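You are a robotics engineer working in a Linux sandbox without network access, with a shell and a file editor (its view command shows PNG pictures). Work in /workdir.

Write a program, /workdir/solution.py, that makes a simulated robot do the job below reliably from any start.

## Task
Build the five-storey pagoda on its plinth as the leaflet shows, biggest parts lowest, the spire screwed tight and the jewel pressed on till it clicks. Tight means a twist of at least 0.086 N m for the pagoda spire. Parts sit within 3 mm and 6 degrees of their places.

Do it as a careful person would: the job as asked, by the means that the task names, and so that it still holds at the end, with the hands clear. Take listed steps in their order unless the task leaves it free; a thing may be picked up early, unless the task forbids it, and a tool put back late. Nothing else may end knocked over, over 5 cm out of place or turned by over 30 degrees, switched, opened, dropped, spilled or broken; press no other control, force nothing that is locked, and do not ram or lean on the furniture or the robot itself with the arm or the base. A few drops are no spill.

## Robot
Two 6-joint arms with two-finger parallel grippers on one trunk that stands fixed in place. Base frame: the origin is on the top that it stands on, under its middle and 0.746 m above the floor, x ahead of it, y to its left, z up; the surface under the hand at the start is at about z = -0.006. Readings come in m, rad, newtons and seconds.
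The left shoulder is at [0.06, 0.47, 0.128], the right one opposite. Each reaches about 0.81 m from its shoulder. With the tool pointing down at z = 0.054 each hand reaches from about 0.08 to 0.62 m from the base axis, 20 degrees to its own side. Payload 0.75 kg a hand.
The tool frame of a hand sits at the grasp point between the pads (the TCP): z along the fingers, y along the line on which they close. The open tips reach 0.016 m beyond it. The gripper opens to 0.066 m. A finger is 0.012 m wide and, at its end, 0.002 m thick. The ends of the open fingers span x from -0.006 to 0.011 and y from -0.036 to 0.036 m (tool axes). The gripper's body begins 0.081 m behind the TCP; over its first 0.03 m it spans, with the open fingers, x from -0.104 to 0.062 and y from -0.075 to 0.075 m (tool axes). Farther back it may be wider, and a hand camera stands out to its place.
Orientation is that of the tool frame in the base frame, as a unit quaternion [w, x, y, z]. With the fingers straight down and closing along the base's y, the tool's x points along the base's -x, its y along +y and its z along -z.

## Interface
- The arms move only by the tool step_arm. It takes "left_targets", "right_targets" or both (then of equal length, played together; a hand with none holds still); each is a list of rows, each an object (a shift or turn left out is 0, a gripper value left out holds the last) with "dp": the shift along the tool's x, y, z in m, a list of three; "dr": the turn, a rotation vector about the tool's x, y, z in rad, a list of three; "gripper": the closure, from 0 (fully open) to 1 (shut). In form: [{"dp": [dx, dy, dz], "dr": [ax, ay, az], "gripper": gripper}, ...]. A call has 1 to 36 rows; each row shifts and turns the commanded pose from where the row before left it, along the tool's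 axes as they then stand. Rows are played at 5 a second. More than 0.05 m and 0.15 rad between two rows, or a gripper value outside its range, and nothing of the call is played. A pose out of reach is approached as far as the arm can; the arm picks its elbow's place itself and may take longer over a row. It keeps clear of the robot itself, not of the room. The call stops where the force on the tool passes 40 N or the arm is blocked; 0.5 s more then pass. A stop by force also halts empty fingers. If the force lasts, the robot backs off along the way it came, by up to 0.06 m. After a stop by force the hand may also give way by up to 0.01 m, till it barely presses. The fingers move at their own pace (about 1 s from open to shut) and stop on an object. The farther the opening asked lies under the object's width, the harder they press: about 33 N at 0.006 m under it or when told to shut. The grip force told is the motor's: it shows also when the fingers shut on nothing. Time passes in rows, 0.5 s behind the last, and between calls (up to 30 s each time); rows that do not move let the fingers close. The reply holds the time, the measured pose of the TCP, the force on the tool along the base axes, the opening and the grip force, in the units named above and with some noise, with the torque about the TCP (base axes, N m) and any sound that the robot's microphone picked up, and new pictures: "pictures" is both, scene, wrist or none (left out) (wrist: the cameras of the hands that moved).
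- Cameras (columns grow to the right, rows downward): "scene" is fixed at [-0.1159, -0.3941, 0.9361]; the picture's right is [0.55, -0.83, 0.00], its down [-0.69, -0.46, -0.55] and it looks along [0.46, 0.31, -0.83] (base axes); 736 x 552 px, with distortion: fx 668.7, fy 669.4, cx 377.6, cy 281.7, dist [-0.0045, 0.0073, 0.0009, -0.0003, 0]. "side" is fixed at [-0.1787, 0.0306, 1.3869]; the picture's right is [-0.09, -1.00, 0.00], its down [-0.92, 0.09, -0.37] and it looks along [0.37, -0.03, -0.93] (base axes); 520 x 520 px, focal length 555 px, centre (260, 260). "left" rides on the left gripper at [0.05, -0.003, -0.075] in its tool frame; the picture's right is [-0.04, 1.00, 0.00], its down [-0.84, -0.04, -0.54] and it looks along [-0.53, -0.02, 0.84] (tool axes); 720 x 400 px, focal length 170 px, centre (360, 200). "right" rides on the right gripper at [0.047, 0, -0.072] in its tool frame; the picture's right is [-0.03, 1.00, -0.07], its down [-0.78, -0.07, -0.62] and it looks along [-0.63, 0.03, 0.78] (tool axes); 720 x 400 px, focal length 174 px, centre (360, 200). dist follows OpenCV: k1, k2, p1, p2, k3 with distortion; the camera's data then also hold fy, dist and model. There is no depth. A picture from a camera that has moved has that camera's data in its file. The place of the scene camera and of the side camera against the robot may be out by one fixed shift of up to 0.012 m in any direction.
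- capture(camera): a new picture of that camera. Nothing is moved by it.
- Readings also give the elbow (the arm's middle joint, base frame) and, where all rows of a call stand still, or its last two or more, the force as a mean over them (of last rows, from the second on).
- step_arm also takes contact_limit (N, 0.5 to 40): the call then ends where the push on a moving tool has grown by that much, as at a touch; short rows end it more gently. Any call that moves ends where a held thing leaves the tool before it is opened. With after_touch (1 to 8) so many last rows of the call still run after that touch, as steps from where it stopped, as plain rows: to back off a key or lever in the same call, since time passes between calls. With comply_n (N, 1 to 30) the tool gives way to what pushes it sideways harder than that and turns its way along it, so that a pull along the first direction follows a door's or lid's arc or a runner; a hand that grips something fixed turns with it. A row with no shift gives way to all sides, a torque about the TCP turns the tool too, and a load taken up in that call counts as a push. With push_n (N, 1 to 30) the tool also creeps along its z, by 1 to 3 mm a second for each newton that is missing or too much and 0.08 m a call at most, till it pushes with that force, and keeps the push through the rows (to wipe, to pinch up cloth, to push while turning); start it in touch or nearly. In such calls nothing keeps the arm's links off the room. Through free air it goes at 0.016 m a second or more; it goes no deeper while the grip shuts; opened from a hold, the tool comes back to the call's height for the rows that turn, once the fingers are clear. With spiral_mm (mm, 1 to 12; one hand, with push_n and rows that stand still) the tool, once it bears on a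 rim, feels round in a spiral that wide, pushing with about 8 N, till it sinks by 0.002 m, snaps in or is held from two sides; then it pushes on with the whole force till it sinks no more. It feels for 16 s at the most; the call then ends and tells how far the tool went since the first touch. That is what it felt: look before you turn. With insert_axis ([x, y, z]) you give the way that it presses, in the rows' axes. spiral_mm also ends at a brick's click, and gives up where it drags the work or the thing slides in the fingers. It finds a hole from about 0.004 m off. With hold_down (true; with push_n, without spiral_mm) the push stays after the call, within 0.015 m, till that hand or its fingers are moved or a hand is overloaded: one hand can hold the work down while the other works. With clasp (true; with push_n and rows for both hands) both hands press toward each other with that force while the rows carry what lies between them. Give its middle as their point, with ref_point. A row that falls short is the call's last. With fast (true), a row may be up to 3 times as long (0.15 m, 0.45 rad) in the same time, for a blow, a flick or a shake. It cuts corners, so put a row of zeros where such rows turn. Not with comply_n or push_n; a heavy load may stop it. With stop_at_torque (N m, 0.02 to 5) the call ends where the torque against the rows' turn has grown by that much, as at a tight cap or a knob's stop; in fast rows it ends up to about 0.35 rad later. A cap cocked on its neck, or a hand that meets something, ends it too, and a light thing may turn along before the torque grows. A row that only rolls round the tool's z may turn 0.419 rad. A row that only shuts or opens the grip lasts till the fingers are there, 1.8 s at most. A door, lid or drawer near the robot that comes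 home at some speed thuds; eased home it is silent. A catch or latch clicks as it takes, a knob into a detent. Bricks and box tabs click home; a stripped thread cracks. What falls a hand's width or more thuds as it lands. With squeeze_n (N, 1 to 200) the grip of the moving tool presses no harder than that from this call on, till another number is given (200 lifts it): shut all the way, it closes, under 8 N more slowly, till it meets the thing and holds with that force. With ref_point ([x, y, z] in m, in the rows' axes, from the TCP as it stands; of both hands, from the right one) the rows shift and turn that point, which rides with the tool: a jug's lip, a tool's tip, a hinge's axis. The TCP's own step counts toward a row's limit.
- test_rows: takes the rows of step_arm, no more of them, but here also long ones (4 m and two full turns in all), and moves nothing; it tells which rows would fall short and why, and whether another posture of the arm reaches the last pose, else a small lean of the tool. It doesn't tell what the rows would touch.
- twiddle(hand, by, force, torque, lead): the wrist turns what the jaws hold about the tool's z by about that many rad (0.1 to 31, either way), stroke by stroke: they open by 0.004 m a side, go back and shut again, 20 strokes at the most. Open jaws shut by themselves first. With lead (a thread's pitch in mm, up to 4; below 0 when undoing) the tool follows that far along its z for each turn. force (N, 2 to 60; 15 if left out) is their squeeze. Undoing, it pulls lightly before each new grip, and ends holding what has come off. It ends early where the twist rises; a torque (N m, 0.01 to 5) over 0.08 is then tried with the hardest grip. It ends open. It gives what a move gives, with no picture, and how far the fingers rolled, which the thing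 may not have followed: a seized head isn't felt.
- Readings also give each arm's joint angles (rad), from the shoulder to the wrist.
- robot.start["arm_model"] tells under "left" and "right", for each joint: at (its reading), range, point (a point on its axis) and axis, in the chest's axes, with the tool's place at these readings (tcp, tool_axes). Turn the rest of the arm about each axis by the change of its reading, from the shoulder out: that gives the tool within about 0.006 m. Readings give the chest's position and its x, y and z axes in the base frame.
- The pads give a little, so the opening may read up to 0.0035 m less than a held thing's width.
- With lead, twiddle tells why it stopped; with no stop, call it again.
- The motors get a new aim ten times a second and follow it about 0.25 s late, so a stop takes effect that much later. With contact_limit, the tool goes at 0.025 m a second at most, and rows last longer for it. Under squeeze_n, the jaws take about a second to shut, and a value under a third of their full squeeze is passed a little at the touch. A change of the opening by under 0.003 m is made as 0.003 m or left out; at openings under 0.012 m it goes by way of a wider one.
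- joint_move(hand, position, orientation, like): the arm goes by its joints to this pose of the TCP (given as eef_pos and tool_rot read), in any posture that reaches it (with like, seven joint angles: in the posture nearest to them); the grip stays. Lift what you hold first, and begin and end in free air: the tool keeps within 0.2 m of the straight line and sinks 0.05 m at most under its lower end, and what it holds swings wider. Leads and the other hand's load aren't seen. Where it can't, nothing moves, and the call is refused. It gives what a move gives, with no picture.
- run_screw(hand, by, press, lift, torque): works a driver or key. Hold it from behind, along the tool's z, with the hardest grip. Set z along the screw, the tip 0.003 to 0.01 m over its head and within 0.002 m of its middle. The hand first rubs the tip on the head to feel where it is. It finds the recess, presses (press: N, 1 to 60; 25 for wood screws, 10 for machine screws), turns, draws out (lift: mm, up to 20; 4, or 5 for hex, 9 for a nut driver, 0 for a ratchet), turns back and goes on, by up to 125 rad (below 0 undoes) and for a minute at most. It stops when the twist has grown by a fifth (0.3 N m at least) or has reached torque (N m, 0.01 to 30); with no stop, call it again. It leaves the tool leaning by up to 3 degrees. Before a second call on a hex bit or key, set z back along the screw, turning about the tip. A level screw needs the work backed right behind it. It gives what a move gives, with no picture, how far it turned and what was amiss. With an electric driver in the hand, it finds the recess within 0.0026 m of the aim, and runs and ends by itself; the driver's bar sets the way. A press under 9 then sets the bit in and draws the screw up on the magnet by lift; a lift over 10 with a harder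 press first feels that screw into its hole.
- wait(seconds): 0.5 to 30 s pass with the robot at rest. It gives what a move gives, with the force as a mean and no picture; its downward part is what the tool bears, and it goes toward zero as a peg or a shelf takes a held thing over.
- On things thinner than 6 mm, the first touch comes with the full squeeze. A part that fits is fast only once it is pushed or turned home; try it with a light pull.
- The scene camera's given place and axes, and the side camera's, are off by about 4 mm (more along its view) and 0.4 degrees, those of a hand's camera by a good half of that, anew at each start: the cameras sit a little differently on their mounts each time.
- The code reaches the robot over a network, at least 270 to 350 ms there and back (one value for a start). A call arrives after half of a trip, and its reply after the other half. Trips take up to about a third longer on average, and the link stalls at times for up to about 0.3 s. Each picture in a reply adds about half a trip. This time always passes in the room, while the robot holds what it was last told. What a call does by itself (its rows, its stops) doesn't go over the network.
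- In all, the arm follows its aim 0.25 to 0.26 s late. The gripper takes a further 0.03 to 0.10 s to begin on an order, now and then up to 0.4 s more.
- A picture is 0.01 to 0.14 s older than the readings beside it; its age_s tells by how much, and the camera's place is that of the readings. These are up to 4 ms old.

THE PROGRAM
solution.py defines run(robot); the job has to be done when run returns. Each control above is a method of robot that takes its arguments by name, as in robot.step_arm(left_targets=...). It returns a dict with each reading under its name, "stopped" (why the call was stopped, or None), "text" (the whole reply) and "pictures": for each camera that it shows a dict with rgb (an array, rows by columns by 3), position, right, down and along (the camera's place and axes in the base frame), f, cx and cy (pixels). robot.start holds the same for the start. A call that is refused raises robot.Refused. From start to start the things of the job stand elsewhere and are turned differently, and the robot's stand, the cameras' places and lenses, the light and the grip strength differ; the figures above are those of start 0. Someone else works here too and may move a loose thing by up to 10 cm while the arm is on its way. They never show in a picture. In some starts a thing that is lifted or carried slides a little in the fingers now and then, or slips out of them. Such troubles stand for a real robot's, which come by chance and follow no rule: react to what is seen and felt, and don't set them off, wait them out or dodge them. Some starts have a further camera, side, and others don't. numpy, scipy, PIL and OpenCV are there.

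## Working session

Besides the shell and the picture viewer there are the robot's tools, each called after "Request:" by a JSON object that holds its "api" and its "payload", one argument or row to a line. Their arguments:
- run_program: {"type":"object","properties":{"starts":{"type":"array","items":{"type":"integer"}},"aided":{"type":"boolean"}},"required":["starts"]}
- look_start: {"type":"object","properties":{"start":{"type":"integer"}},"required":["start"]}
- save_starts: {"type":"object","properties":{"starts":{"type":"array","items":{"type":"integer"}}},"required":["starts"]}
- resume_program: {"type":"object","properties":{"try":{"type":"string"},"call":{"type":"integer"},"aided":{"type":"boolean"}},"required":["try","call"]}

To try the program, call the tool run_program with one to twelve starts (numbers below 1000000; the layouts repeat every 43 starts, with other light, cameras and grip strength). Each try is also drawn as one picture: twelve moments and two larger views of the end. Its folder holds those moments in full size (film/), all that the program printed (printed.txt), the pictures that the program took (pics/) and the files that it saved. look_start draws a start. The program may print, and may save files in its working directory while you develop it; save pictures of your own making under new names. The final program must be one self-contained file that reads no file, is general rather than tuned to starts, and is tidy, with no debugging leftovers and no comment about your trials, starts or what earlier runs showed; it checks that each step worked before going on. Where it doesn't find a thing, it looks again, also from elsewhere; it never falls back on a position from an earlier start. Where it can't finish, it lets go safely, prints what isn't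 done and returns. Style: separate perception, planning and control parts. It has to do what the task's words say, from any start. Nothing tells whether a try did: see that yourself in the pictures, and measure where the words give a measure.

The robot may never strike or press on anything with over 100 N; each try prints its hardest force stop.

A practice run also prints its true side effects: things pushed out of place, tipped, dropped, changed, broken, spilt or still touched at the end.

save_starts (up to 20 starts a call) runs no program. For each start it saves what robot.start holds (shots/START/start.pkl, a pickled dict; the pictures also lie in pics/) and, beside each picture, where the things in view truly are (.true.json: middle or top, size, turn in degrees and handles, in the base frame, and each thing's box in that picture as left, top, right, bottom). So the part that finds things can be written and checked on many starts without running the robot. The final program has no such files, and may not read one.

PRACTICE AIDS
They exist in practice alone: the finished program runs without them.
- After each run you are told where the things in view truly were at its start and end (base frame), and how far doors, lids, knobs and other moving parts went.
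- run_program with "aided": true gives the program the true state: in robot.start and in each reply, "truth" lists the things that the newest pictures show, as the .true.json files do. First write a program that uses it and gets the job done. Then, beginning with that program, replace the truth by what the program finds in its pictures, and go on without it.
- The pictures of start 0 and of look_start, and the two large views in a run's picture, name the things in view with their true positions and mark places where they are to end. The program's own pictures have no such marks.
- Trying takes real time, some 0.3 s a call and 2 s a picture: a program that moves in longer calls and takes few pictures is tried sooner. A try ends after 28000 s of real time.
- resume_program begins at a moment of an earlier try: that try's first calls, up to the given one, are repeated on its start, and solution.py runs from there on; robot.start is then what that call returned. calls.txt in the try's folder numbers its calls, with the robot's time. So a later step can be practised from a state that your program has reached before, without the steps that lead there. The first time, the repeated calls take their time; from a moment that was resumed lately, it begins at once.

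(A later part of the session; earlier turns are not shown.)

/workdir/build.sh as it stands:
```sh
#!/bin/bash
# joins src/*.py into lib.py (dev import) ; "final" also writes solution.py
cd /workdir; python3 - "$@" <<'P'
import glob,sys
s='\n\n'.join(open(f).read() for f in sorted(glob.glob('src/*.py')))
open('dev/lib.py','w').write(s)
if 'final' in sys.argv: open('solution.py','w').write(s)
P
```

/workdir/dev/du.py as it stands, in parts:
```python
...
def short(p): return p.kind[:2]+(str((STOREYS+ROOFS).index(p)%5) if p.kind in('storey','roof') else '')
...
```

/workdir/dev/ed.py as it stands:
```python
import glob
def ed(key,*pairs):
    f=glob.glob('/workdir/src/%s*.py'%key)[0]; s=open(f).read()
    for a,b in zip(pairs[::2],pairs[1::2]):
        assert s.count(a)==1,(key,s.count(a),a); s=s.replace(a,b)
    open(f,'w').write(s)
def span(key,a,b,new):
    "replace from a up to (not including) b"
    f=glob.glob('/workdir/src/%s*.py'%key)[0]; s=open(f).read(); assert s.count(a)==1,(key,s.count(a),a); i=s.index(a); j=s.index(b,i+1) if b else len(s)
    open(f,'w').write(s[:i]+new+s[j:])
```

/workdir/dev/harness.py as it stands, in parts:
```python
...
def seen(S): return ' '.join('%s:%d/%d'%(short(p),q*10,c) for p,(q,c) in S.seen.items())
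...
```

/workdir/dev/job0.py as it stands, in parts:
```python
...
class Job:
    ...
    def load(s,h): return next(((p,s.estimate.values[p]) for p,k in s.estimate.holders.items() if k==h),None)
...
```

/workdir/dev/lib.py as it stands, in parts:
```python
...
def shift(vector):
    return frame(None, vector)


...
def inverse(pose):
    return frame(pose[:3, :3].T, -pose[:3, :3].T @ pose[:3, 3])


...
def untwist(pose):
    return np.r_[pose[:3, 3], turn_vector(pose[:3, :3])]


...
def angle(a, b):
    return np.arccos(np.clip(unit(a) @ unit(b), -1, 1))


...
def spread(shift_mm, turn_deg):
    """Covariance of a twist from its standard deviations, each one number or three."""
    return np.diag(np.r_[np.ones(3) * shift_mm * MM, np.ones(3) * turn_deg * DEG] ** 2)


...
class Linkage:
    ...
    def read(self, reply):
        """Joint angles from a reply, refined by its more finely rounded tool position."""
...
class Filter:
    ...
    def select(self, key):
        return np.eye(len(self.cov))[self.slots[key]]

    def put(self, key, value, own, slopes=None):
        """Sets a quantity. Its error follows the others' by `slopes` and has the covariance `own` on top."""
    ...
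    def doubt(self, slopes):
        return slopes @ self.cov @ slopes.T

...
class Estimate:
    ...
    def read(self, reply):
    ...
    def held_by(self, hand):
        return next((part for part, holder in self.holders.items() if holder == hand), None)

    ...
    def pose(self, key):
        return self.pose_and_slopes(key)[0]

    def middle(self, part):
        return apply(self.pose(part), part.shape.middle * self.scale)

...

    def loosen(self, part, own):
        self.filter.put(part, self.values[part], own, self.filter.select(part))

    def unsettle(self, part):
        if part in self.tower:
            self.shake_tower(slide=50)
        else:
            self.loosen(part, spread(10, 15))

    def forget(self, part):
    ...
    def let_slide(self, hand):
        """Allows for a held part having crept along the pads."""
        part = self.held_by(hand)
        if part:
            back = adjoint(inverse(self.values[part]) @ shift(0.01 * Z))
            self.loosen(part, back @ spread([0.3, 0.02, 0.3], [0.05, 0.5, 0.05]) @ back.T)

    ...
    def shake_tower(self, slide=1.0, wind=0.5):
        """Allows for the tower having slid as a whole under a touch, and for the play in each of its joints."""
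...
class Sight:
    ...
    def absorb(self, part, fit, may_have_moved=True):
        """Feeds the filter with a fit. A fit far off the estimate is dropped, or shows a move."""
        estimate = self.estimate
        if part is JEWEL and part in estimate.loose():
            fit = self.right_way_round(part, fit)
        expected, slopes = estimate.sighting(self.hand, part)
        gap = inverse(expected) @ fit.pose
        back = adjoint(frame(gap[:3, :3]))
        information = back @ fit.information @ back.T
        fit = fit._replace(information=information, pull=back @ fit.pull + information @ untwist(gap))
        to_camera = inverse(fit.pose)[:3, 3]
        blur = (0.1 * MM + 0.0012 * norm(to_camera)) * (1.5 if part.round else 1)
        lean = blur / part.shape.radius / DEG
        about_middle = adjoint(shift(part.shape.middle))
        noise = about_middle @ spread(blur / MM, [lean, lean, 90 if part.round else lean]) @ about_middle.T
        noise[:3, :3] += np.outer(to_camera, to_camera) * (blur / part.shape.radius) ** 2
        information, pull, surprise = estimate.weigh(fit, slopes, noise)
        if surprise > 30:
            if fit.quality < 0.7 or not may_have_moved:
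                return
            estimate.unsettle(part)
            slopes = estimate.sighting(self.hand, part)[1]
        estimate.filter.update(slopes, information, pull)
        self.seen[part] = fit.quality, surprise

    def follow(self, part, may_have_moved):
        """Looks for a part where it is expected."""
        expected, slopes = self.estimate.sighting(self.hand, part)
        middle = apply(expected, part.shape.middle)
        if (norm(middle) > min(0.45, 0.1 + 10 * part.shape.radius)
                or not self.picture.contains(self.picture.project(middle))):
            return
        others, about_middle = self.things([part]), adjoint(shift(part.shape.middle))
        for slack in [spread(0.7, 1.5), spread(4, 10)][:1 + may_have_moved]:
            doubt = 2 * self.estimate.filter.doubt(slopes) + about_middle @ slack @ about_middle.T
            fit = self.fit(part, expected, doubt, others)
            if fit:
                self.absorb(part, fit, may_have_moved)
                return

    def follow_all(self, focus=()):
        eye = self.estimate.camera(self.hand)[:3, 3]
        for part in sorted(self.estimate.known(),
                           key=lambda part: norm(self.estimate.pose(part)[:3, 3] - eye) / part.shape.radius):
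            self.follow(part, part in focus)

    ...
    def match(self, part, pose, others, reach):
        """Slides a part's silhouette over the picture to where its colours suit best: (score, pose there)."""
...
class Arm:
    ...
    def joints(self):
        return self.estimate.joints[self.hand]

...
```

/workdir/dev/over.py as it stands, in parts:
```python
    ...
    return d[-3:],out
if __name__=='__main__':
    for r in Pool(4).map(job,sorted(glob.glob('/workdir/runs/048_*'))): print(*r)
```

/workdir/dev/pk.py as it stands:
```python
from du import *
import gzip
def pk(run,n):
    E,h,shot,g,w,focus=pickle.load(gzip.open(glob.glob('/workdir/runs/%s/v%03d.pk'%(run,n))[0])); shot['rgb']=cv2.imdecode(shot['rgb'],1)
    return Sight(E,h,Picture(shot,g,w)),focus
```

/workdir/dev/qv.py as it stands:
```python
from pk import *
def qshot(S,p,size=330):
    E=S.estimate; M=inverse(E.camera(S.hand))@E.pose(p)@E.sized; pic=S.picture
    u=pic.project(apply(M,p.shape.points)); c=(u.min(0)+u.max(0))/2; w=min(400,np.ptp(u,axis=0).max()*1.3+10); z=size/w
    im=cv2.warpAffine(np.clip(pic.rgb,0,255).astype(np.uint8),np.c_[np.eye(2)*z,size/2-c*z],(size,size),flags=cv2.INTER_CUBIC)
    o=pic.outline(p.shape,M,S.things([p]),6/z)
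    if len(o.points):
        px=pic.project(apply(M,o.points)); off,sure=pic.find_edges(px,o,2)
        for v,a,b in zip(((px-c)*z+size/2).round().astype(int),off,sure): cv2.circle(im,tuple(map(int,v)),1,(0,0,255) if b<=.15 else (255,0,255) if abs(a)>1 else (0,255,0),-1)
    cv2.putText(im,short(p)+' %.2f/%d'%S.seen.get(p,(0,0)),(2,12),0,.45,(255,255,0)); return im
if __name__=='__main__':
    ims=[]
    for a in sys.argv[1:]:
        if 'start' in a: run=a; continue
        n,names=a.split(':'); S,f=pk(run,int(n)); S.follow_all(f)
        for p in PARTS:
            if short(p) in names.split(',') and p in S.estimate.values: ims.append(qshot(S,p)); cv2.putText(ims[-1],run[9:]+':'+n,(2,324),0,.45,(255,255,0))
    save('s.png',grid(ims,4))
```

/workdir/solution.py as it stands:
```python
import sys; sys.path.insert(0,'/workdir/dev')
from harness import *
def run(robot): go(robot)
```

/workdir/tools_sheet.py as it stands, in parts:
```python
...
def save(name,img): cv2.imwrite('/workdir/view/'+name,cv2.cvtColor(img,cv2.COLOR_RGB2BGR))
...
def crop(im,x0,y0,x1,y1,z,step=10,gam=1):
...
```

```bash
cd /workdir && python3 dev/qv.py 056_start423 472:sp 475:sp 490:sp 056_start417 434:sp 475:sp,ro4 397:ro4 410:ro4
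```

```text
(no output)
```

View /workdir/view/s.png

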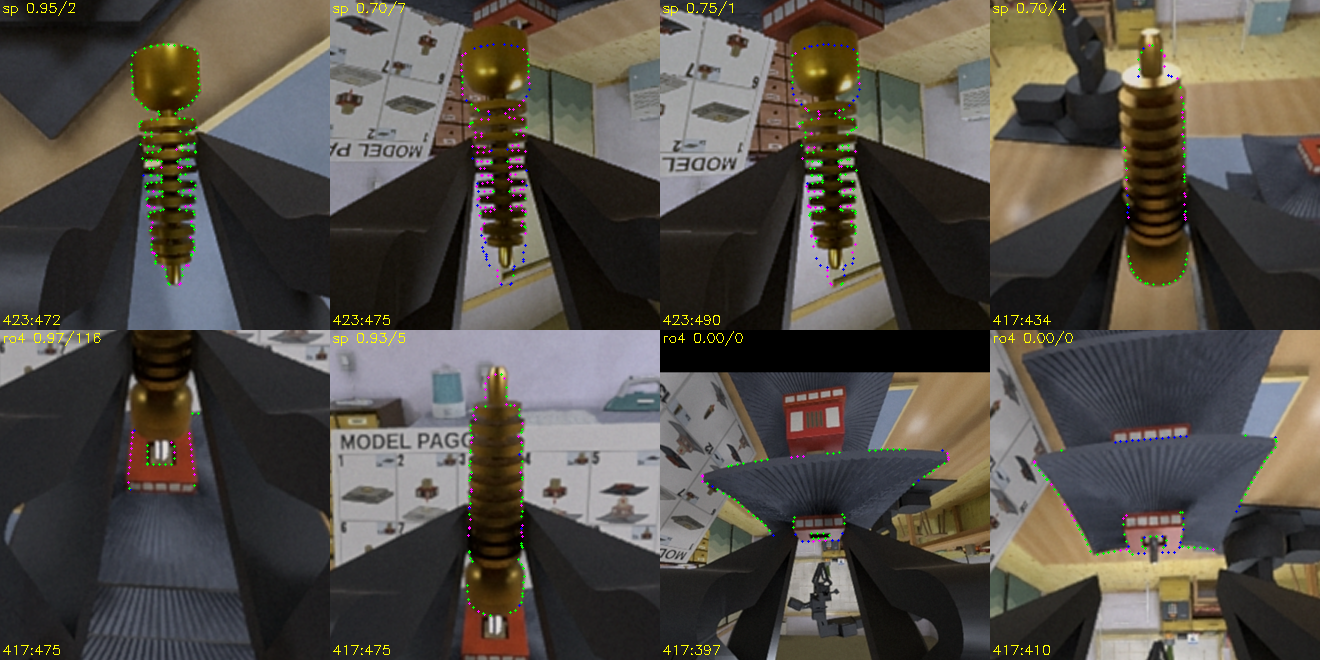

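```bash
cd /workdir && grep -nE "^(44[4-9]|45[0-9]|46[0-6]|54[3-9]|55[0-8]) " runs/056_start418/trace.txt | cut -d: -f2- | cut -c1-190; python3 - <<'P'
from PIL import Image
im=Image.open('/workdir/runs/056_start412/film/07_1279s.png'); print(im.size)
f=Image.open('/workdir/runs/056_start412/film.png'); print(f.size)
w,h=f.size; f.crop((0,int(h*.55),w,h)).save('/workdir/view/f.png')
P
```

```text
444 [0.0+3.1] 1052.6 step r 9 {} [0.1705, 0.0443, 0.285] [0.9, -0.2, -0.1] [-0.01, 0.06, 0.02] 0.0167 33.3 {}
445 [0.0+1.9] 1053.7 step r 1 {'pictures': 'wrist'} [0.1705, 0.0444, 0.2849] [0.7, 0.1, 0.4] [-0.04, 0.04, 0.06] 0.0167 33.5 {}
446 [0.7+5.8] 1059.4 step r 22 {} [0.2943, 0.1071, 0.2759] [-1.2, -4.6, -0.7] [0.03, 0.05, -0.06] 0.0167 32.9 {}
447 [0.0+1.6] 1061.0 step r 4 {} [0.2926, 0.1068, 0.2674] [-0.3, -0.1, 0.0] [-0.05, 0.08, 0.05] 0.0167 33.3 {}
448 [0.0+1.4] 1062.3 step r 2 {} [0.2932, 0.1068, 0.2675] [-0.5, 0.3, 0.2] [0.03, 0.01, -0.06] 0.0167 33.2 {}
449 [0.0+1.7] 1063.4 step r 1 {'pictures': 'wrist'} [0.2934, 0.1068, 0.2675] [-0.4, 0.3, -0.3] [0.03, 0.05, -0.11] 0.0167 32.9 {}
450 [0.8+2.0] 1065.5 step r 2 {} [0.2933, 0.1076, 0.2658] [-0.3, -3.7, -0.3] [0.0, -0.05, -0.09] 0.0167 32.9 {}
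451 [0.1+1.2] 1066.8 step r 2 {} [0.2933, 0.1076, 0.2653] [-0.4, -0.4, 0.2] [0.04, -0.02, -0.06] 0.0167 33.0 {}
452 [0.0+1.2] 1068.1 step r 2 {} [0.2933, 0.1076, 0.2653] [0.1, 1.5, -0.3] [-0.03, -0.01, 0.03] 0.0167 32.8 {}
453 [0.0+1.2] 1069.4 step r 2 {} [0.2932, 0.1072, 0.2648] [1.2, 0.6, 0.3] [-0.03, 0.04, -0.02] 0.0167 32.7 {}
454 [0.0+1.2] 1070.7 step r 2 {} [0.2932, 0.1072, 0.2648] [-0.2, -0.2, -0.4] [-0.02, 0.06, 0.07] 0.0167 32.9 {}
455 [0.0+1.2] 1072.0 step r 2 {} [0.2931, 0.1073, 0.2642] [-0.1, 2.0, 0.1] [0.01, 0.05, -0.05] 0.0167 32.7 {}
456 [0.0+2.5] 1073.2 step r 2 {} [0.2931, 0.1068, 0.2634] [0.5, 2.0, 0.7] [-0.05, 0.03, 0.05] 0.0167 32.8 {}
457 [0.0+5.1] 1074.5 step r 2 {} [0.2931, 0.107, 0.2634] [-1.4, -1.0, 1.6] [0.04, -0.07, -0.03] 0.0167 32.8 {}
458 [0.0+5.0] 1075.8 step r 2 {} [0.2931, 0.107, 0.2634] [-0.8, 0.2, 1.5] [-0.02, 0.06, 0.01] 0.0167 33.0 {}
459 [0.0+4.5] 1077.1 step r 2 {} [0.2932, 0.1068, 0.2634] [1.4, 2.4, 1.5] [-0.02, 0.04, 0.07] 0.0167 33.0 {}
460 [0.0+4.8] 1078.4 step r 2 {} [0.2931, 0.1063, 0.2633] [1.1, 4.1, 3.0] [-0.04, 0.07, 0.04] 0.0167 32.8 {}
461 [0.0+5.5] 1079.7 step r 2 {} [0.2931, 0.1063, 0.2633] [0.3, 4.1, 2.8] [0.03, -0.01, 0.0] 0.0167 32.9 {}
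462 [0.0+5.1] 1081.0 step r 2 {} [0.2932, 0.1064, 0.2634] [0.0, 1.2, 2.0] [0.04, -0.07, -0.03] 0.0167 32.9 {}
463 [0.0+4.8] 1082.3 step r 2 {} [0.2937, 0.1055, 0.2632] [-0.7, 1.0, 1.5] [0.02, 0.07, 0.04] 0.0167 33.1 {}
464 [0.0+5.3] 1083.6 step r 2 {} [0.2934, 0.1059, 0.2632] [-0.5, -1.6, 2.1] [0.01, 0.02, 0.09] 0.0167 33.0 {}
465 [0.0+6.1] 1085.5 step r 5 {} [0.2945, 0.1082, 0.2662] [-0.1, -1.8, -1.5] [0.02, 0.01, 0.04] 0.0167 33.4 {}
466 [0.0+1.9] 1087.5 step r 5 {} [0.2932, 0.1071, 0.2645] [-0.2, 4.8, -1.5] [-0.02, 0.03, 0.0] 0.0167 32.9 {}
543 [0.3+1.9] 1194.6 step r 2 {} [0.2923, 0.1058, 0.2684] [0.6, 6.5, -1.2] [0.04, -0.04, -0.08] 0.0167 33.5 {}
544 [0.0+1.3] 1195.9 step r 2 {} [0.2927, 0.1056, 0.2683] [0.3, -4.1, 0.1] [-0.02, 0.07, 0.02] 0.0167 33.3 {}
545 [0.0+1.6] 1197.2 step r 2 {} [0.2928, 0.1064, 0.2674] [-0.8, -4.3, -0.6] [-0.01, 0.04, 0.0] 0.0167 32.6 {}
546 [0.0+1.3] 1198.5 step r 2 {} [0.2928, 0.1063, 0.267] [-0.1, -0.6, -1.5] [0.0, -0.07, -0.07] 0.0167 32.9 {}
547 [0.0+1.3] 1199.8 step r 2 {} [0.2925, 0.1065, 0.2658] [1.2, 2.2, -2.3] [0.03, -0.06, -0.07] 0.0167 33.4 {}
548 [0.0+1.3] 1201.1 step r 2 {} [0.2933, 0.1061, 0.2643] [1.2, 2.8, -1.6] [-0.03, 0.1, 0.07] 0.0167 32.9 {}
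549 [0.0+2.6] 1202.4 step r 2 {} [0.2934, 0.106, 0.2642] [0.9, 4.3, -0.8] [-0.02, 0.03, 0.03] 0.0167 32.9 {}
550 [0.0+5.0] 1203.7 step r 2 {} [0.2933, 0.1056, 0.2642] [0.9, 6.1, 0.1] [0.04, 0.04, 0.04] 0.0167 33.6 {}
551 [0.0+4.0] 1205.0 step r 2 {} [0.2935, 0.1056, 0.2641] [0.2, -3.2, 0.5] [0.01, 0.07, 0.06] 0.0167 32.7 {}
552 [0.0+5.1] 1206.3 step r 2 {} [0.2935, 0.1058, 0.2641] [-0.1, -3.4, 1.1] [0.0, 0.02, 0.06] 0.0167 32.7 {}
553 [0.0+4.9] 1207.5 step r 2 {} [0.2936, 0.1061, 0.264] [0.2, -4.0, 1.3] [-0.02, 0.01, 0.1] 0.0167 32.9 {}
554 [0.0+4.8] 1208.8 step r 2 {} [0.2932, 0.1062, 0.2641] [-0.5, -2.4, 0.4] [0.05, -0.02, 0.02] 0.0167 32.9 {}
555 [0.0+4.5] 1210.1 step r 2 {} [0.2929, 0.1063, 0.2642] [0.2, 2.6, -0.2] [0.05, -0.07, -0.03] 0.0167 32.8 {}
556 [0.0+5.6] 1211.4 step r 2 {} [0.2925, 0.1059, 0.2623] [-0.2, 3.6, -0.1] [0.01, 0.05, 0.0] 0.0167 33.4 {}
557 [0.0+5.0] 1212.7 step r 2 {} [0.2929, 0.1059, 0.2612] [-0.8, -3.5, -0.6] [-0.01, 0.05, 0.03] 0.0167 33.3 {}
558 [0.0+4.4] 1214.5 step r 5 {} [0.2909, 0.1101, 0.2746] [0.2, -0.1, -2.0] [-0.06, -0.03, 0.1] 0.0167 33.1 {}
(640, 400)
(1280, 1000)
```

View /workdir/view/f.png

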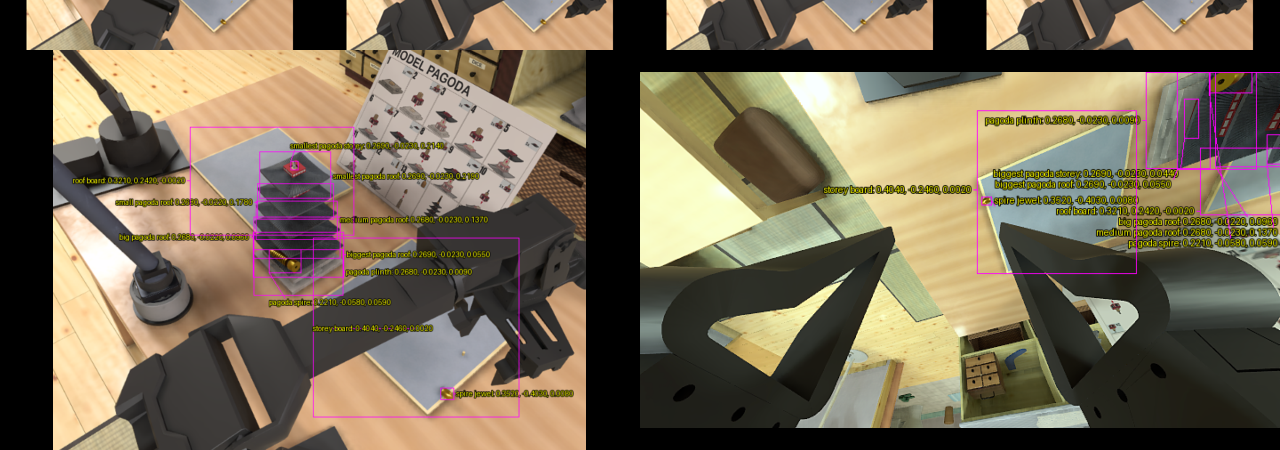

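```bash
cd /workdir/dev && cat > heldset.py <<'P'
from pk import *
import re,multiprocessing as mp
BY={short(p):p for p in PARTS}
def one(r):
    run=r.split('/')[-1]; out=[]; cur=None; L=open(r+'/say.txt').read().split('\n')
    for i,l in enumerate(L):
        if 'STEP' in l: cur=None
        if ' lower ' in l and cur: cur['lowers'].append(l)
        m=re.match(r'(\d+) look .*\| (.*)',l)
        if not m: continue
        n=int(m[1])
        if ' held ' in L[i+1]: cur=dict(run=run,looks=[],lowers=[],top=None); out.append(cur)
        if cur is None or len(cur['looks'])>=3: continue
        S,f=pk(run,n); E=S.estimate; p=E.held_by(S.hand)
        if not p: continue
        cur['part']=short(p); S.follow_all(f); T={}
        for nm,e,t in re.findall(r'(\w+)\[(.*?)\] \d+/(\d+)',m[2]): T[nm]=(E.middle(BY[nm])-np.array(e.split(),float)*MM,int(t))
        if short(E.tower[-1]) in T: cur['top']=short(E.tower[-1]),T[short(E.tower[-1])][0]
        cur['looks'].append((n,T.get(short(p))))
    return [c for c in out if len(c['looks'])==3 and c['top']]
if __name__=='__main__':
    R=sum(mp.Pool(2).map(one,sorted(glob.glob('/workdir/runs/04[678]_*')+glob.glob('/workdir/runs/056_*'))),[])
    pickle.dump(R,open('heldset.pkl','wb')); print(len(R))
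P
cat > heldtest.py <<'P'
from pk import *
import multiprocessing as mp
BY={short(p):p for p in PARTS}
def chain(run,ns):
    F=None
    for n in ns:
        S,f=pk(run,n); E=S.estimate
        if F:
            E.filter=F; E.values=F.values
            for h in HANDS:
                kept=np.exp(-2.2*norm(J[h]-E.joints[h])); k=h,'play'
                F.put(k,kept*F.values[k],(1-kept**2)*spread(.35,.12),kept*F.select(k))
        S.follow_all(f) if not F else (E.let_slide(S.hand),S.follow_all(f)); F=E.filter; J=E.joints
        yield S
def one(c):
    p=BY[c['part']]; top=BY[c['top'][0]]; q=[]
    for S in chain(c['run'],[n for n,_ in c['looks']]): q.append('%.2f/%d'%S.seen.get(p,(0,0))+',%.2f/%d'%S.seen.get(top,(0,0)))
    E=S.estimate; t,tilt=c['looks'][-1][1]
    e=((E.middle(p)-t)-(E.middle(top)-c['top'][1]))/MM
    return c['run'][:3]+c['run'][9:],c['looks'][-1][0],c['part'],e.round(1),tilt-round(angle(E.pose(p)[:3,2],Z)/DEG),len(c['lowers']),*q
if __name__=='__main__':
    R=[c for c in pickle.load(open('heldset.pkl','rb')) if c['part'][:2] in sys.argv[1].split(',')]
    R=mp.Pool(2).map(one,R); e=np.array([r[3] for r in R]); h=norm(e[:,:2],axis=1)
    for r,a in zip(R,h):
        if a>2 or abs(r[3][2])>2 or abs(r[4])>2 or r[5]>3: print(*r)
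    print(len(R),'median %.2f rms %.2f z rms %.2f'%(np.median(h),np.sqrt((h**2).mean()),np.sqrt((e[:,2]**2).mean())),(h>2).sum(),(abs(e[:,2])>2).sum())
P
time python3 heldset.py && python3 heldtest.py sp
```

```text
574
046315 420 sp [1.8 1.1 0.4] 3 2 0.95/21,0.00/0 0.72/9,0.00/0 0.77/1,0.00/0
046349 382 sp [-2.1 -0.2 -0.5] 1 2 0.88/5,0.00/0 0.90/1,0.96/6 0.90/0,0.00/0
046370 411 sp [ 0.1 -0.2  0.5] 1 5 0.95/1,0.00/0 0.80/4,0.71/4 0.89/1,0.00/0
046388 437 sp [-1.1  2.6 -1.8] 1 8 0.99/2,0.00/0 0.87/1,0.70/5 0.90/0,0.00/0
046388 573 sp [-1.2  2.4 -0.1] 1 3 0.93/18,0.00/0 0.81/5,0.00/0 0.92/2,0.71/9
047322 391 sp [-2.8  2.2  0.8] 0 2 0.92/0,0.00/0 0.72/1,0.84/29 0.85/0,0.89/4
048403 389 sp [ 0.7 -2.   0.3] 0 2 0.92/1,0.00/0 0.87/1,0.94/3 0.80/1,0.00/0
048408 422 sp [-0.7  0.  -2.7] 9 8 0.67/6,0.00/0 0.00/0,0.99/14 0.00/0,0.85/1
048411 397 sp [-1.3  3.3 -0.1] 0 6 0.93/10,0.00/0 0.73/5,0.73/4 0.72/4,0.00/0
056417 437 sp [-1.8  5.5  3.8] 1 1 0.91/14,0.00/0 0.70/4,0.00/0 0.00/0,0.00/0
056417 478 sp [-2.7 -0.   3.9] 0 1 0.96/20,0.00/0 0.90/4,0.95/114 0.91/2,0.89/14
056417 525 sp [-0.6 -0.1  2.5] 1 2 0.79/20,0.00/0 0.66/4,0.96/58 0.00/0,0.76/4
056418 449 sp [-1.3 -0.7 -0.6] 5 8 0.93/20,0.00/0 0.70/30,0.75/3 0.00/0,0.00/0
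056423 478 sp [ 0.2 -1.2  4.6] 0 14 0.95/2,0.00/0 0.70/7,0.73/0 0.71/2,0.78/0
51 median 0.91 rms 1.62 z rms 1.40 9 5
real	3m24.126s
user	6m23.442s
sys	0m2.333s
```

```bash
cd /workdir && python3 dev/qv.py 046_start315 417:ro4 420:ro4 046_start388 437:ro4 048_start411 397:ro4 056_start417 434:ro4 437:ro4 521:ro4 047_start322 391:ro4 2>&1 | tail -3; grep -E "^4(1[0-9]|20) look" runs/046_start315/say.txt | cut -c1-100
```

```text
    E,h,shot,g,w,focus=pickle.load(gzip.open(glob.glob('/workdir/runs/%s/v%03d.pk'%(run,n))[0])); shot['rgb']=cv2.imdecode(shot['rgb'],1)
                                             ~~~~~~~~~~~~~~~~~~~~~~~~~~~~~~~~~~~~~~~~~~~~~~^^^
IndexError: list index out of range
412 look r sp:9/20 | sp[-1.1  1.9 -1.1] 94/94
415 look r ro3:6/9 sp:6/9 st4:7/1 | sp[ 1.   4.4 -2.8] 2/1 ro4[-0.4  3.4 -3.3] 0/0 UNSEEN
420 look r sp:7/1 | sp[ 1.4  4.6 -2.8] 0/3
```

View /workdir/view/s.png

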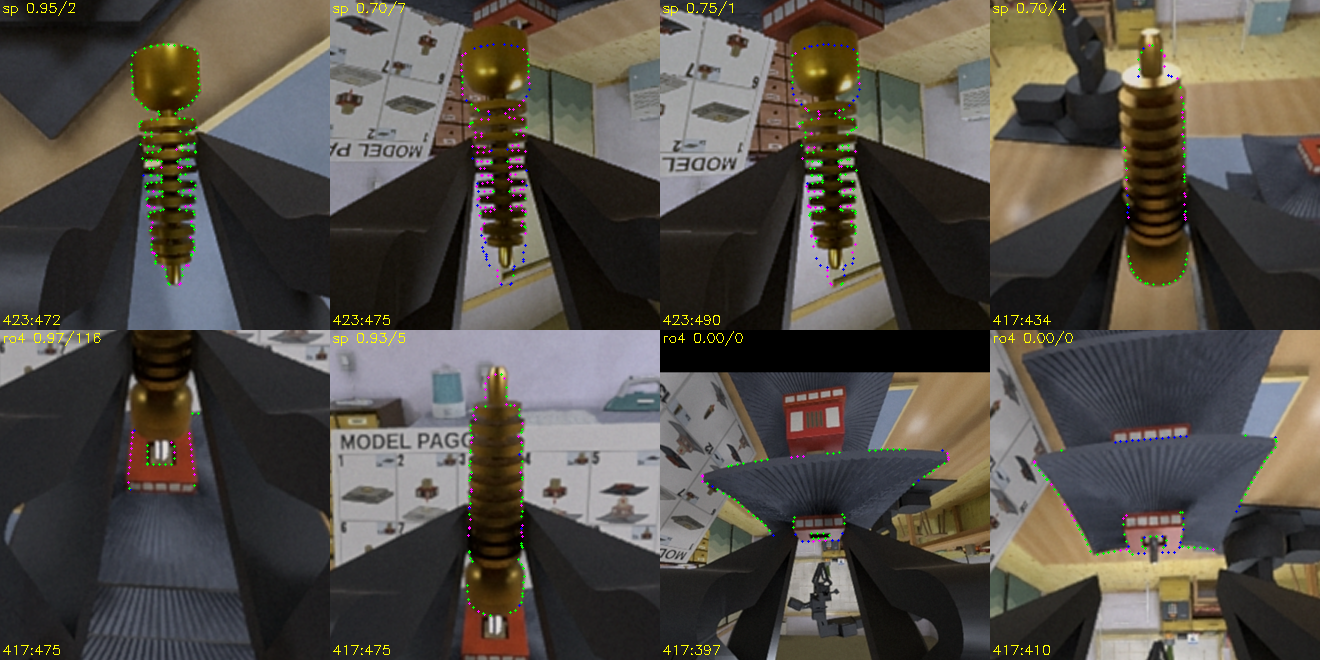

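```bash
cd /workdir && grep -E "^43[0-9] look" runs/046_start388/say.txt | cut -c1-60; grep -E "^39[0-9] look" runs/048_start411/say.txt | cut -c1-60; A=$(grep -E "^43[0-9] look.*ro4\[" runs/046_start388/say.txt | head -1 | cut -d' ' -f1); B=$(grep -E "^39[0-9] look.*ro4\[" runs/048_start411/say.txt | head -1| cut -d' ' -f1); python3 dev/qv.py 046_start315 415:ro4 046_start388 $A:ro4 437:ro4 048_start411 $B:ro4 397:ro4 056_start417 434:ro4 437:ro4 521:ro4 2>&1 | tail -3
```

```text
432 look r sp:8/1 ro4:7/5 | sp[-0.8  1.4 -1.7] 0/1 ro4[-0.6 
437 look r sp:8/0 | sp[-1.6  0.8 -1.9] 0/1
390 look r sp:9/10 | sp[ 1.  -0.5  0.3] 93/94
393 look r sp:7/5 ro4:8/4 | sp[-6.1  1.9 -0.8] 1/2 ro4[-5.1 
397 look r sp:7/3 | sp[-6.3  0.6 -0.3] 1/1
```

View /workdir/view/s.png

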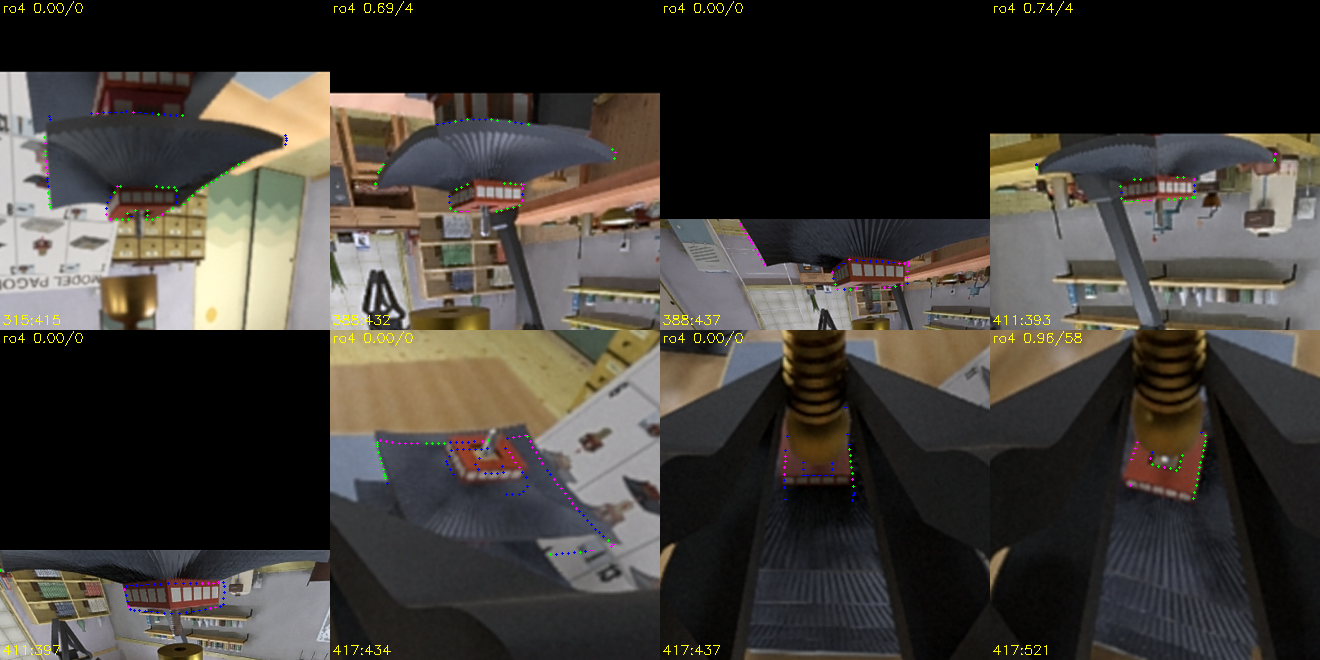

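```bash
cd /workdir/dev && python3 - <<'P'
from pk import *
np.set_printoptions(linewidth=200,suppress=True)
ns=sorted(int(f[-6:-3]) for f in glob.glob('/workdir/runs/056_start417/v*.pk'))
for n in ns[4:40:6]+[n for n in ns if 370<n<560][::2]+ns[-12::6]:
    S,f=pk('056_start417',n); E=S.estimate; h='right'
    if n==ns[4]: M0=E.values[h,'mount']
    print(n,S.hand[0],(E.values[h,'offset']*1e3).round(),(E.values[h,'base']*1e3).round(1)[:5],(untwist(inverse(M0)@E.values[h,'mount'])*1e3).round(1),'%.4f'%E.scale)
for k in 'offset','base','mount': print(k,(np.sqrt(np.diag(E.filter.doubt(E.filter.select((h,k)))))*1e3).round(1))
P
grep -c . ../runs/056_start417/say.txt; grep -E "look r.*/([2-9][0-9]|[0-9]{3})( |$).*\|" ../runs/056_start417/say.txt | cut -c1-90
```

```text
12 l [0. 0. 0. 0. 0. 0.] [0. 0. 0. 0. 0.] [0. 0. 0. 0. 0. 0.] 1.0389
25 r [-10. -11.   3.  22. -38. -67.] [-1.6  1.4 -1.5  1.9 -1.3] [-0.3 -0.2  0.5 -0.6  1.5 -0.1] 1.0532
39 r [ -1.  -6.  -7.  32. -15. -48.] [ 0.7  1.1 -1.6  1.6 -3.5] [-0.1 -0.9  1.4 -9.7  0.9 -0. ] 1.0588
79 r [  0.  -5.  -1.  28. -20. -48.] [-0.5  2.1  2.2  4.2  0.2] [  0.3  -1.    2.  -11.6  -0.7  -0.1] 1.0571
112 l [ -0.  -5.   0.  29. -21. -48.] [-0.9  2.   3.1  4.3  0.4] [  0.4  -0.9   2.  -11.2  -1.1  -0.2] 1.0582
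138 r [ -1.  -6.   3.  30. -23. -49.] [-1.1  1.8  3.2  3.1  0.6] [  0.5  -0.9   2.1 -11.4  -1.6  -0.3] 1.0586
375 r [ -3. -15.  12.  35. -27. -56.] [-0.1  0.5  2.9  0.4  1.3] [  0.6  -1.    3.8 -12.    0.6   1.6] 1.0607
382 r [ -3. -16.  12.  35. -27. -55.] [-0.2  0.5  2.7  0.1  1.4] [  0.6  -1.    3.9 -11.3   0.5   1.6] 1.0603
394 r [ -4. -16.  13.  35. -27. -55.] [-0.1  0.4  2.6 -1.5  1.5] [  0.7  -0.9   4.  -10.9   0.6   1.7] 1.0603
410 r [ -3. -16.  12.  35. -27. -55.] [-0.1  0.4  2.6 -1.1  1.2] [  0.7  -0.9   4.  -10.6   0.5   1.6] 1.0602
416 r [ -3. -16.  12.  35. -27. -55.] [-0.1  0.4  2.7 -0.9  1.2] [  0.7  -0.9   4.  -10.6   0.5   1.6] 1.0600
421 r [ -4. -16.  12.  35. -27. -55.] [-0.2  0.3  2.7 -1.2  1.2] [  0.7  -0.9   4.  -10.6   0.5   1.6] 1.0601
431 r [ -4. -15.  12.  36. -27. -55.] [-0.3  0.2  2.8 -0.9  1.1] [  0.7  -0.8   4.1 -10.6   0.5   1.7] 1.0601
437 r [ -4. -15.  12.  36. -28. -55.] [-0.3  0.1  2.9 -1.1  0.9] [  0.7  -0.9   4.2 -10.5   1.    1.7] 1.0605
456 r [ -4. -15.  12.  36. -28. -55.] [-0.4  0.1  2.8 -1.2  0.9] [  0.7  -0.9   4.2 -10.5   1.    1.8] 1.0605
460 r [ -4. -16.  12.  36. -28. -55.] [-0.4  0.1  2.7 -1.5  1.1] [  0.7  -0.9   4.2 -10.6   1.    1.8] 1.0605
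465 r [ -4. -16.  12.  36. -27. -55.] [-0.4 -0.   2.8 -1.6  1.1] [  0.7  -0.9   4.3 -10.6   1.1   1.8] 1.0605
475 r [ -4. -15.  12.  36. -28. -55.] [-0.4 -0.1  2.9 -1.5  1.1] [  0.6  -0.9   4.4 -10.5   1.6   1.2] 1.0607
496 r [ -4. -16.  13.  36. -29. -55.] [-0.3 -0.3  2.7 -2.   0.9] [  0.6  -0.6   4.4 -10.5   2.    1.1] 1.0613
500 r [ -4. -16.  13.  36. -29. -55.] [-0.4 -0.3  2.7 -2.2  1.1] [  0.6  -0.6   4.4 -10.6   1.9   1.1] 1.0612
505 r [ -4. -16.  12.  36. -29. -54.] [-0.4 -0.4  2.6 -1.7  0.6] [  0.6  -0.5   4.4 -10.5   1.9   1.1] 1.0610
518 r [ -4. -15.  12.  36. -29. -54.] [-0.4 -0.4  2.7 -1.7  1. ] [  0.6  -0.5   4.5 -10.4   1.8   1.1] 1.0609
525 r [ -4. -15.  12.  36. -29. -54.] [-0.4 -0.4  2.8 -1.6  0.9] [  0.6  -0.5   4.5 -10.4   2.3   0.5] 1.0612
540 l [ -4. -14.  12.  36. -29. -54.] [-0.4 -0.4  3.1 -0.9  0.6] [ 0.6 -0.4  4.6 -9.9  2.3  0.4] 1.0612
558 l [ -4. -14.  12.  36. -29. -54.] [-0.2 -0.1  2.9 -1.4  1. ] [  0.6  -0.3   4.5 -10.4   2.6   0.5] 1.0612
652 r [ -5. -12.  11.  36. -29. -54.] [-0.6 -1.2  3.6 -4.1  1.5] [  0.6  -0.3   4.6 -10.3   2.6   0.6] 1.0606
701 l [ -5. -13.  11.  36. -29. -55.] [-0.7 -1.4  3.4 -5.   1.9] [  0.6  -0.3   4.8 -10.    2.7   0.7] 1.0602
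offset [5.  2.5 1.3 0.5 0.9 2.1]
base [2.8 2.  2.2 2.1 2.1 0.1]
mount [0.2 0.2 0.2 0.8 1.4 1.6]
431
25 look r ro2:9/26 ro1:7/3 |
39 look r st0:9/65 pl:7/4 ro4:8/11 st4:8/24 st2:7/9 | st0[ 3.2 -0.3  1.8] 0/0
250 look r ro4:8/27 st3:9/45 st4:8/7 sp:7/17 | st3[-3.3  3.2  2.3] 2/0
268 look r st3:9/27 st4:8/2 sp:6/13 | st3[0.  1.6 0.1] 0/0
382 look r ro4:8/3 pl:6/29 ro2:7/15 ro3:9/0 st4:8/0 | ro4[0.2 1.2 2.8] 0/0
472 look r sp:9/20 | sp[-0.2  2.5  2.3] 94/94
475 look r ro4:9/116 sp:9/5 | sp[0.4 3.4 7.7] 0/0 ro4[3.8 4.  2.5] 0/0
496 look r ro4:9/49 ro3:10/0 ro2:9/0 | ro4[-2.4  0.6  2.8] 0/0
518 look r sp:7/20 | sp[0.  2.6 0.7] 94/94
521 look r ro4:9/58 | sp[-5.1  6.7  4.7] 1/1 UNSEEN ro4[-4.4  6.4  2.8] 0/0
```

```bash
cd /workdir/dev && cat > slides.py <<'P'
from heldtest import *
def one(c):
    p=BY[c['part']]; top=BY[c['top'][0]]; V=[];q=[]
    V.append(pk(c['run'],c['looks'][0][0])[0].estimate.values[p].copy())
    for S in chain(c['run'],[n for n,_ in c['looks']]): V.append(S.estimate.values[p].copy()); q.append('%.2f/%d'%S.seen.get(p,(0,0)))
    E=S.estimate; t,tilt=c['looks'][-1][1]
    e=((E.middle(p)-t)-(E.middle(top)-c['top'][1]))/MM
    d=untwist(inverse(PAD_MIDDLE)@V[-1]@inverse(V[0])@PAD_MIDDLE)
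    return c['run'][:3]+c['run'][9:],c['looks'][-1][0],c['part'],(d[:3]/MM).round(1),(d[3:]/DEG).round(),e.round(1),tilt-round(angle(E.pose(p)[:3,2],Z)/DEG),len(c['lowers']),*q
if __name__=='__main__':
    R=mp.Pool(2).map(one,pickle.load(open('heldset.pkl','rb')))
    for r in R:
        if r[2]!='sp' and (norm(r[3])>3.5 or norm(r[4])>4 or norm(r[5])>3 or abs(r[6])>3 or r[7]>5): print(*r)
P
time python3 slides.py
```

```text
046315 155 ro1 [ 0.6  0.8 -0. ] [ 0. -0.  0.] [1.  2.5 1.4] 1 6 0.97/8 0.85/1 0.90/1
046315 344 st4 [ 0. -0.  0.] [0. 0. 0.] [ 3.  -0.6  0.3] 0 3 0.00/0 0.00/0 0.00/0
046352 89 ro0 [-1.8 -2.8  2.1] [-0. -1. -0.] [-2.  -0.4  0.1] 1 2 0.89/36 0.78/0 0.96/0
046353 169 ro1 [ 1.4 -0.6  3.9] [-0.  1. -0.] [-0.1  0.2 -0.9] 0 2 0.97/5 0.95/1 0.99/38
046353 304 ro3 [ 0.3 -0.5  4. ] [-0.  2.  0.] [-0.2  0.3  0.3] 1 2 0.85/1 0.97/57 0.96/0
046388 125 st1 [ 1.3 -0.2  6. ] [ 0.  2. -0.] [ 0.1 -1.3  1.1] 1 2 0.86/1 0.83/71 0.89/0
046391 801 je [-0.1 -0.1  0.7] [ 0. -0.  0.] [-2.9 -0.8  0.9] 0 4 0.97/0 0.72/0 0.90/0
046399 157 ro1 [ 0.8 -1.7  4.5] [-0.  0. -0.] [-0.3  0.3 -0. ] 0 2 0.87/20 0.88/69 0.98/0
046399 226 ro2 [ 0.4 -1.4  4. ] [-0.  0. -0.] [-0.5  0.4 -0.1] 0 2 0.85/16 0.97/4 0.98/52
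046399 299 ro3 [ 1.2 -1.3  5.5] [-0. -0.  0.] [-0.   0.3 -0. ] 0 2 0.95/10 0.97/85 0.96/0
047305 293 ro3 [3.5 0.1 4.3] [0. 0. 0.] [-0.2 -1.3  5.1] -1 5 0.95/0 0.85/0 0.76/149
047305 365 ro3 [2.4 0.  4.7] [ 0. -1. -0.] [ 0. -0. -1.] 1 2 0.94/2 0.92/86 0.80/0
047305 667 je [-0.2  0.2  0.7] [-0.  1. -0.] [ 1.2 -3.   0.5] 2 9 1.00/2 0.92/0 0.89/0
047327 162 st1 [1.9 1.1 3.9] [ 0. -1. -0.] [-0.1 -1.1  1. ] 0 5 0.78/9 0.74/39 0.86/0
047330 309 ro3 [-0.1 -0.5  2. ] [ 3. 20. -1.] [ 0.2 -0.3 -0.8] 0 2 0.96/175 0.87/0 0.85/0
047340 87 ro0 [-0.2 -2.7  2.8] [-0.  0. -0.] [-1.5  1.1 -0.2] 0 5 0.92/39 0.88/0 0.97/39
047360 190 st2 [0.3 1.4 4.3] [ 0. -0. -0.] [-0.3  0.2  1.7] -1 2 0.73/10 0.81/45 0.91/2
047360 252 st3 [0.6 0.9 0.6] [ 0. -1. -0.] [-1.5  0.3  4. ] 1 4 0.74/11 0.77/2 0.70/15
048401 92 ro0 [-0.  -0.6  6.8] [-0. -0.  0.] [-2.5 -1.4 -0.1] 0 7 0.95/2 0.87/115 0.98/0
048406 142 st1 [ 1.5 -0.8  4.9] [-0. -2.  0.] [0.4 0.2 0.6] 0 2 0.86/31 0.81/0 0.83/0
048409 79 ro0 [-0.4  0.   5.4] [-0.  2. -0.] [-0.8  0.6 -0.3] 0 2 0.88/39 0.88/0 0.99/0
048409 111 st1 [ 4.4 -1.5  7.4] [-1. -3.  0.] [-0.5  0.7  0.7] -1 2 0.96/17 0.97/239 0.97/0
048411 655 je [ 1.8  0.  -3.2] [ 0. -1. -0.] [0.1 5.4 1.3] 1 8 0.95/2 0.95/1 0.95/1
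056412 87 ro0 [ 0.7 -3.4  0.8] [-0.  0.  0.] [-0.1  1.1 -0.2] 0 5 0.94/64 0.91/0 0.99/0
056412 180 ro1 [-0.  -3.2  5.3] [-0.  2. -0.] [0.9 0.8 0.7] 0 2 0.95/92 0.89/0 0.97/0
056414 86 ro0 [-0.3  1.   3.8] [-0. -0. -0.] [-1.4 -1.7 -0.4] 0 2 0.89/10 0.89/38 0.97/0
056414 405 ro4 [-0.9  0.5  4.6] [-0. -2. -1.] [-1.   0.5 -0.7] 1 2 0.95/2 0.81/36 0.86/0
056416 298 ro3 [-2.4  0.9  1.4] [ 3. 17. -2.] [0.7 1.  0. ] 0 2 0.98/170 0.94/0 0.90/0
056419 196 st2 [1.7 1.  4.7] [ 0. -0.  0.] [-1.3 -0.5  0.7] 1 2 0.90/7 0.89/67 0.87/1
056422 547 je [0.5 0.2 0.4] [-0.  0. -0.] [ 1.7 -1.8  1.5] 1 8 0.96/1 0.84/0 0.80/0
056423 314 ro3 [1.5 0.6 4.6] [0. 0. 0.] [-0.2 -0.5  0.9] 0 2 0.94/4 0.81/84 0.77/0
real	2m48.119s
user	5m22.947s
sys	0m3.403s
```

```bash
cd /workdir && python3 - <<'P'
import sys; sys.path.insert(0,'dev')
from ed import *
ed('35','''        """Looks for a part where it is expected."""
''','''        """Looks for a part where it is expected. A held one may also have slid down, say by one of the spire's rings."""
''','''        for slack in [spread(0.7, 1.5), spread(4, 10)][:1 + may_have_moved]:
            doubt = 2 * self.estimate.filter.doubt(slopes) + about_middle @ slack @ about_middle.T
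            fit = self.fit(part, expected, doubt, others)
            if fit:
                self.absorb(part, fit, may_have_moved)
                return
''','''        down = -self.estimate.pose(part)[2, :3]
        slides = (0, 0.0047, 0.0094) if may_have_moved and part in self.estimate.holders else (0,)
        for slack in [spread(0.7, 1.5), spread(4, 10)][:1 + may_have_moved]:
            doubt = 2 * self.estimate.filter.doubt(slopes) + about_middle @ slack @ about_middle.T
            fits = {slide: self.fit(part, expected @ shift(slide * down), doubt, others) for slide in slides}
            merits = {slide: fit.quality - 0.07 * bool(slide) for slide, fit in fits.items() if fit}
            if merits:
                self.absorb(part, fits[max(merits, key=merits.get)], may_have_moved)
                return
''')
ed('30','''    def unsettle(self, part):
        if part in self.tower:
            self.shake_tower(slide=50)
        else:
            self.loosen(part, spread(10, 15))
''','''    def unsettle(self, part, hand):
        """Allows for a hand's camera showing a part far off: it has moved, or the arm errs in a new way."""
        if part in self.tower:
            self.shake_tower(slide=50)
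            self.loosen((hand, "base"), spread(3, [0.2, 0.2, 0]))
            self.loosen((hand, "offset"), np.eye(6) * 0.005 ** 2)
        else:
            self.loosen(part, spread(5, 2) if part.round and part in self.holders else spread(10, 15))
''','''    def loosen(self, part, own):
        self.filter.put(part, self.values[part], own, self.filter.select(part))
''','''    def loosen(self, key, own):
        self.filter.put(key, self.values[key], own, self.filter.select(key))
''')
ed('35','estimate.unsettle(part)','estimate.unsettle(part, self.hand)')
P
./build.sh; cd dev; time python3 heldtest.py sp
```

```text
046315 420 sp [1.8 1.1 0.4] 3 2 0.95/21,0.00/0 0.72/9,0.00/0 0.77/1,0.00/0
046349 382 sp [-2.1 -0.2 -0.5] 1 2 0.88/5,0.00/0 0.90/1,0.96/6 0.90/0,0.00/0
046370 411 sp [ 0.1 -0.2  0.5] 1 5 0.95/1,0.00/0 0.80/4,0.71/4 0.89/1,0.00/0
046388 437 sp [-1.1  2.6 -1.8] 1 8 0.99/2,0.00/0 0.87/1,0.70/5 0.90/0,0.00/0
046388 573 sp [-1.2  2.4 -0.1] 1 3 0.93/18,0.00/0 0.81/5,0.00/0 0.92/2,0.71/9
047322 391 sp [-2.8  2.2  0.8] 0 2 0.92/0,0.00/0 0.72/1,0.84/29 0.85/0,0.89/4
048403 389 sp [ 0.7 -2.   0.3] 0 2 0.92/1,0.00/0 0.87/1,0.94/3 0.80/1,0.00/0
048404 428 sp [-0.8 -1.1 -8.4] -5 2 0.92/2,0.00/0 0.81/47,0.95/0 0.72/27,0.81/3
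048408 422 sp [-0.7  0.  -2.7] 9 8 0.67/6,0.00/0 0.00/0,0.99/14 0.00/0,0.85/1
048411 397 sp [-1.3  3.3 -0.1] 0 6 0.93/10,0.00/0 0.73/5,0.73/4 0.72/4,0.00/0
056417 437 sp [-1.8  5.5  3.8] 1 1 0.91/14,0.00/0 0.70/4,0.00/0 0.00/0,0.00/0
056417 525 sp [-1.8  4.  -2.8] 0 2 0.90/19,0.00/0 0.00/0,0.96/58 0.00/0,0.00/0
056418 449 sp [-1.2 -0.7 -0.6] 4 8 0.93/20,0.00/0 0.70/30,0.75/3 0.00/0,0.00/0
056423 478 sp [ 0.3 -0.9 -0.4] 0 14 0.95/2,0.00/0 0.90/97,0.73/0 0.94/0,0.82/0
51 median 0.95 rms 1.71 z rms 1.64 9 4
real	0m28.805s
user	0m50.817s
sys	0m0.611s
```

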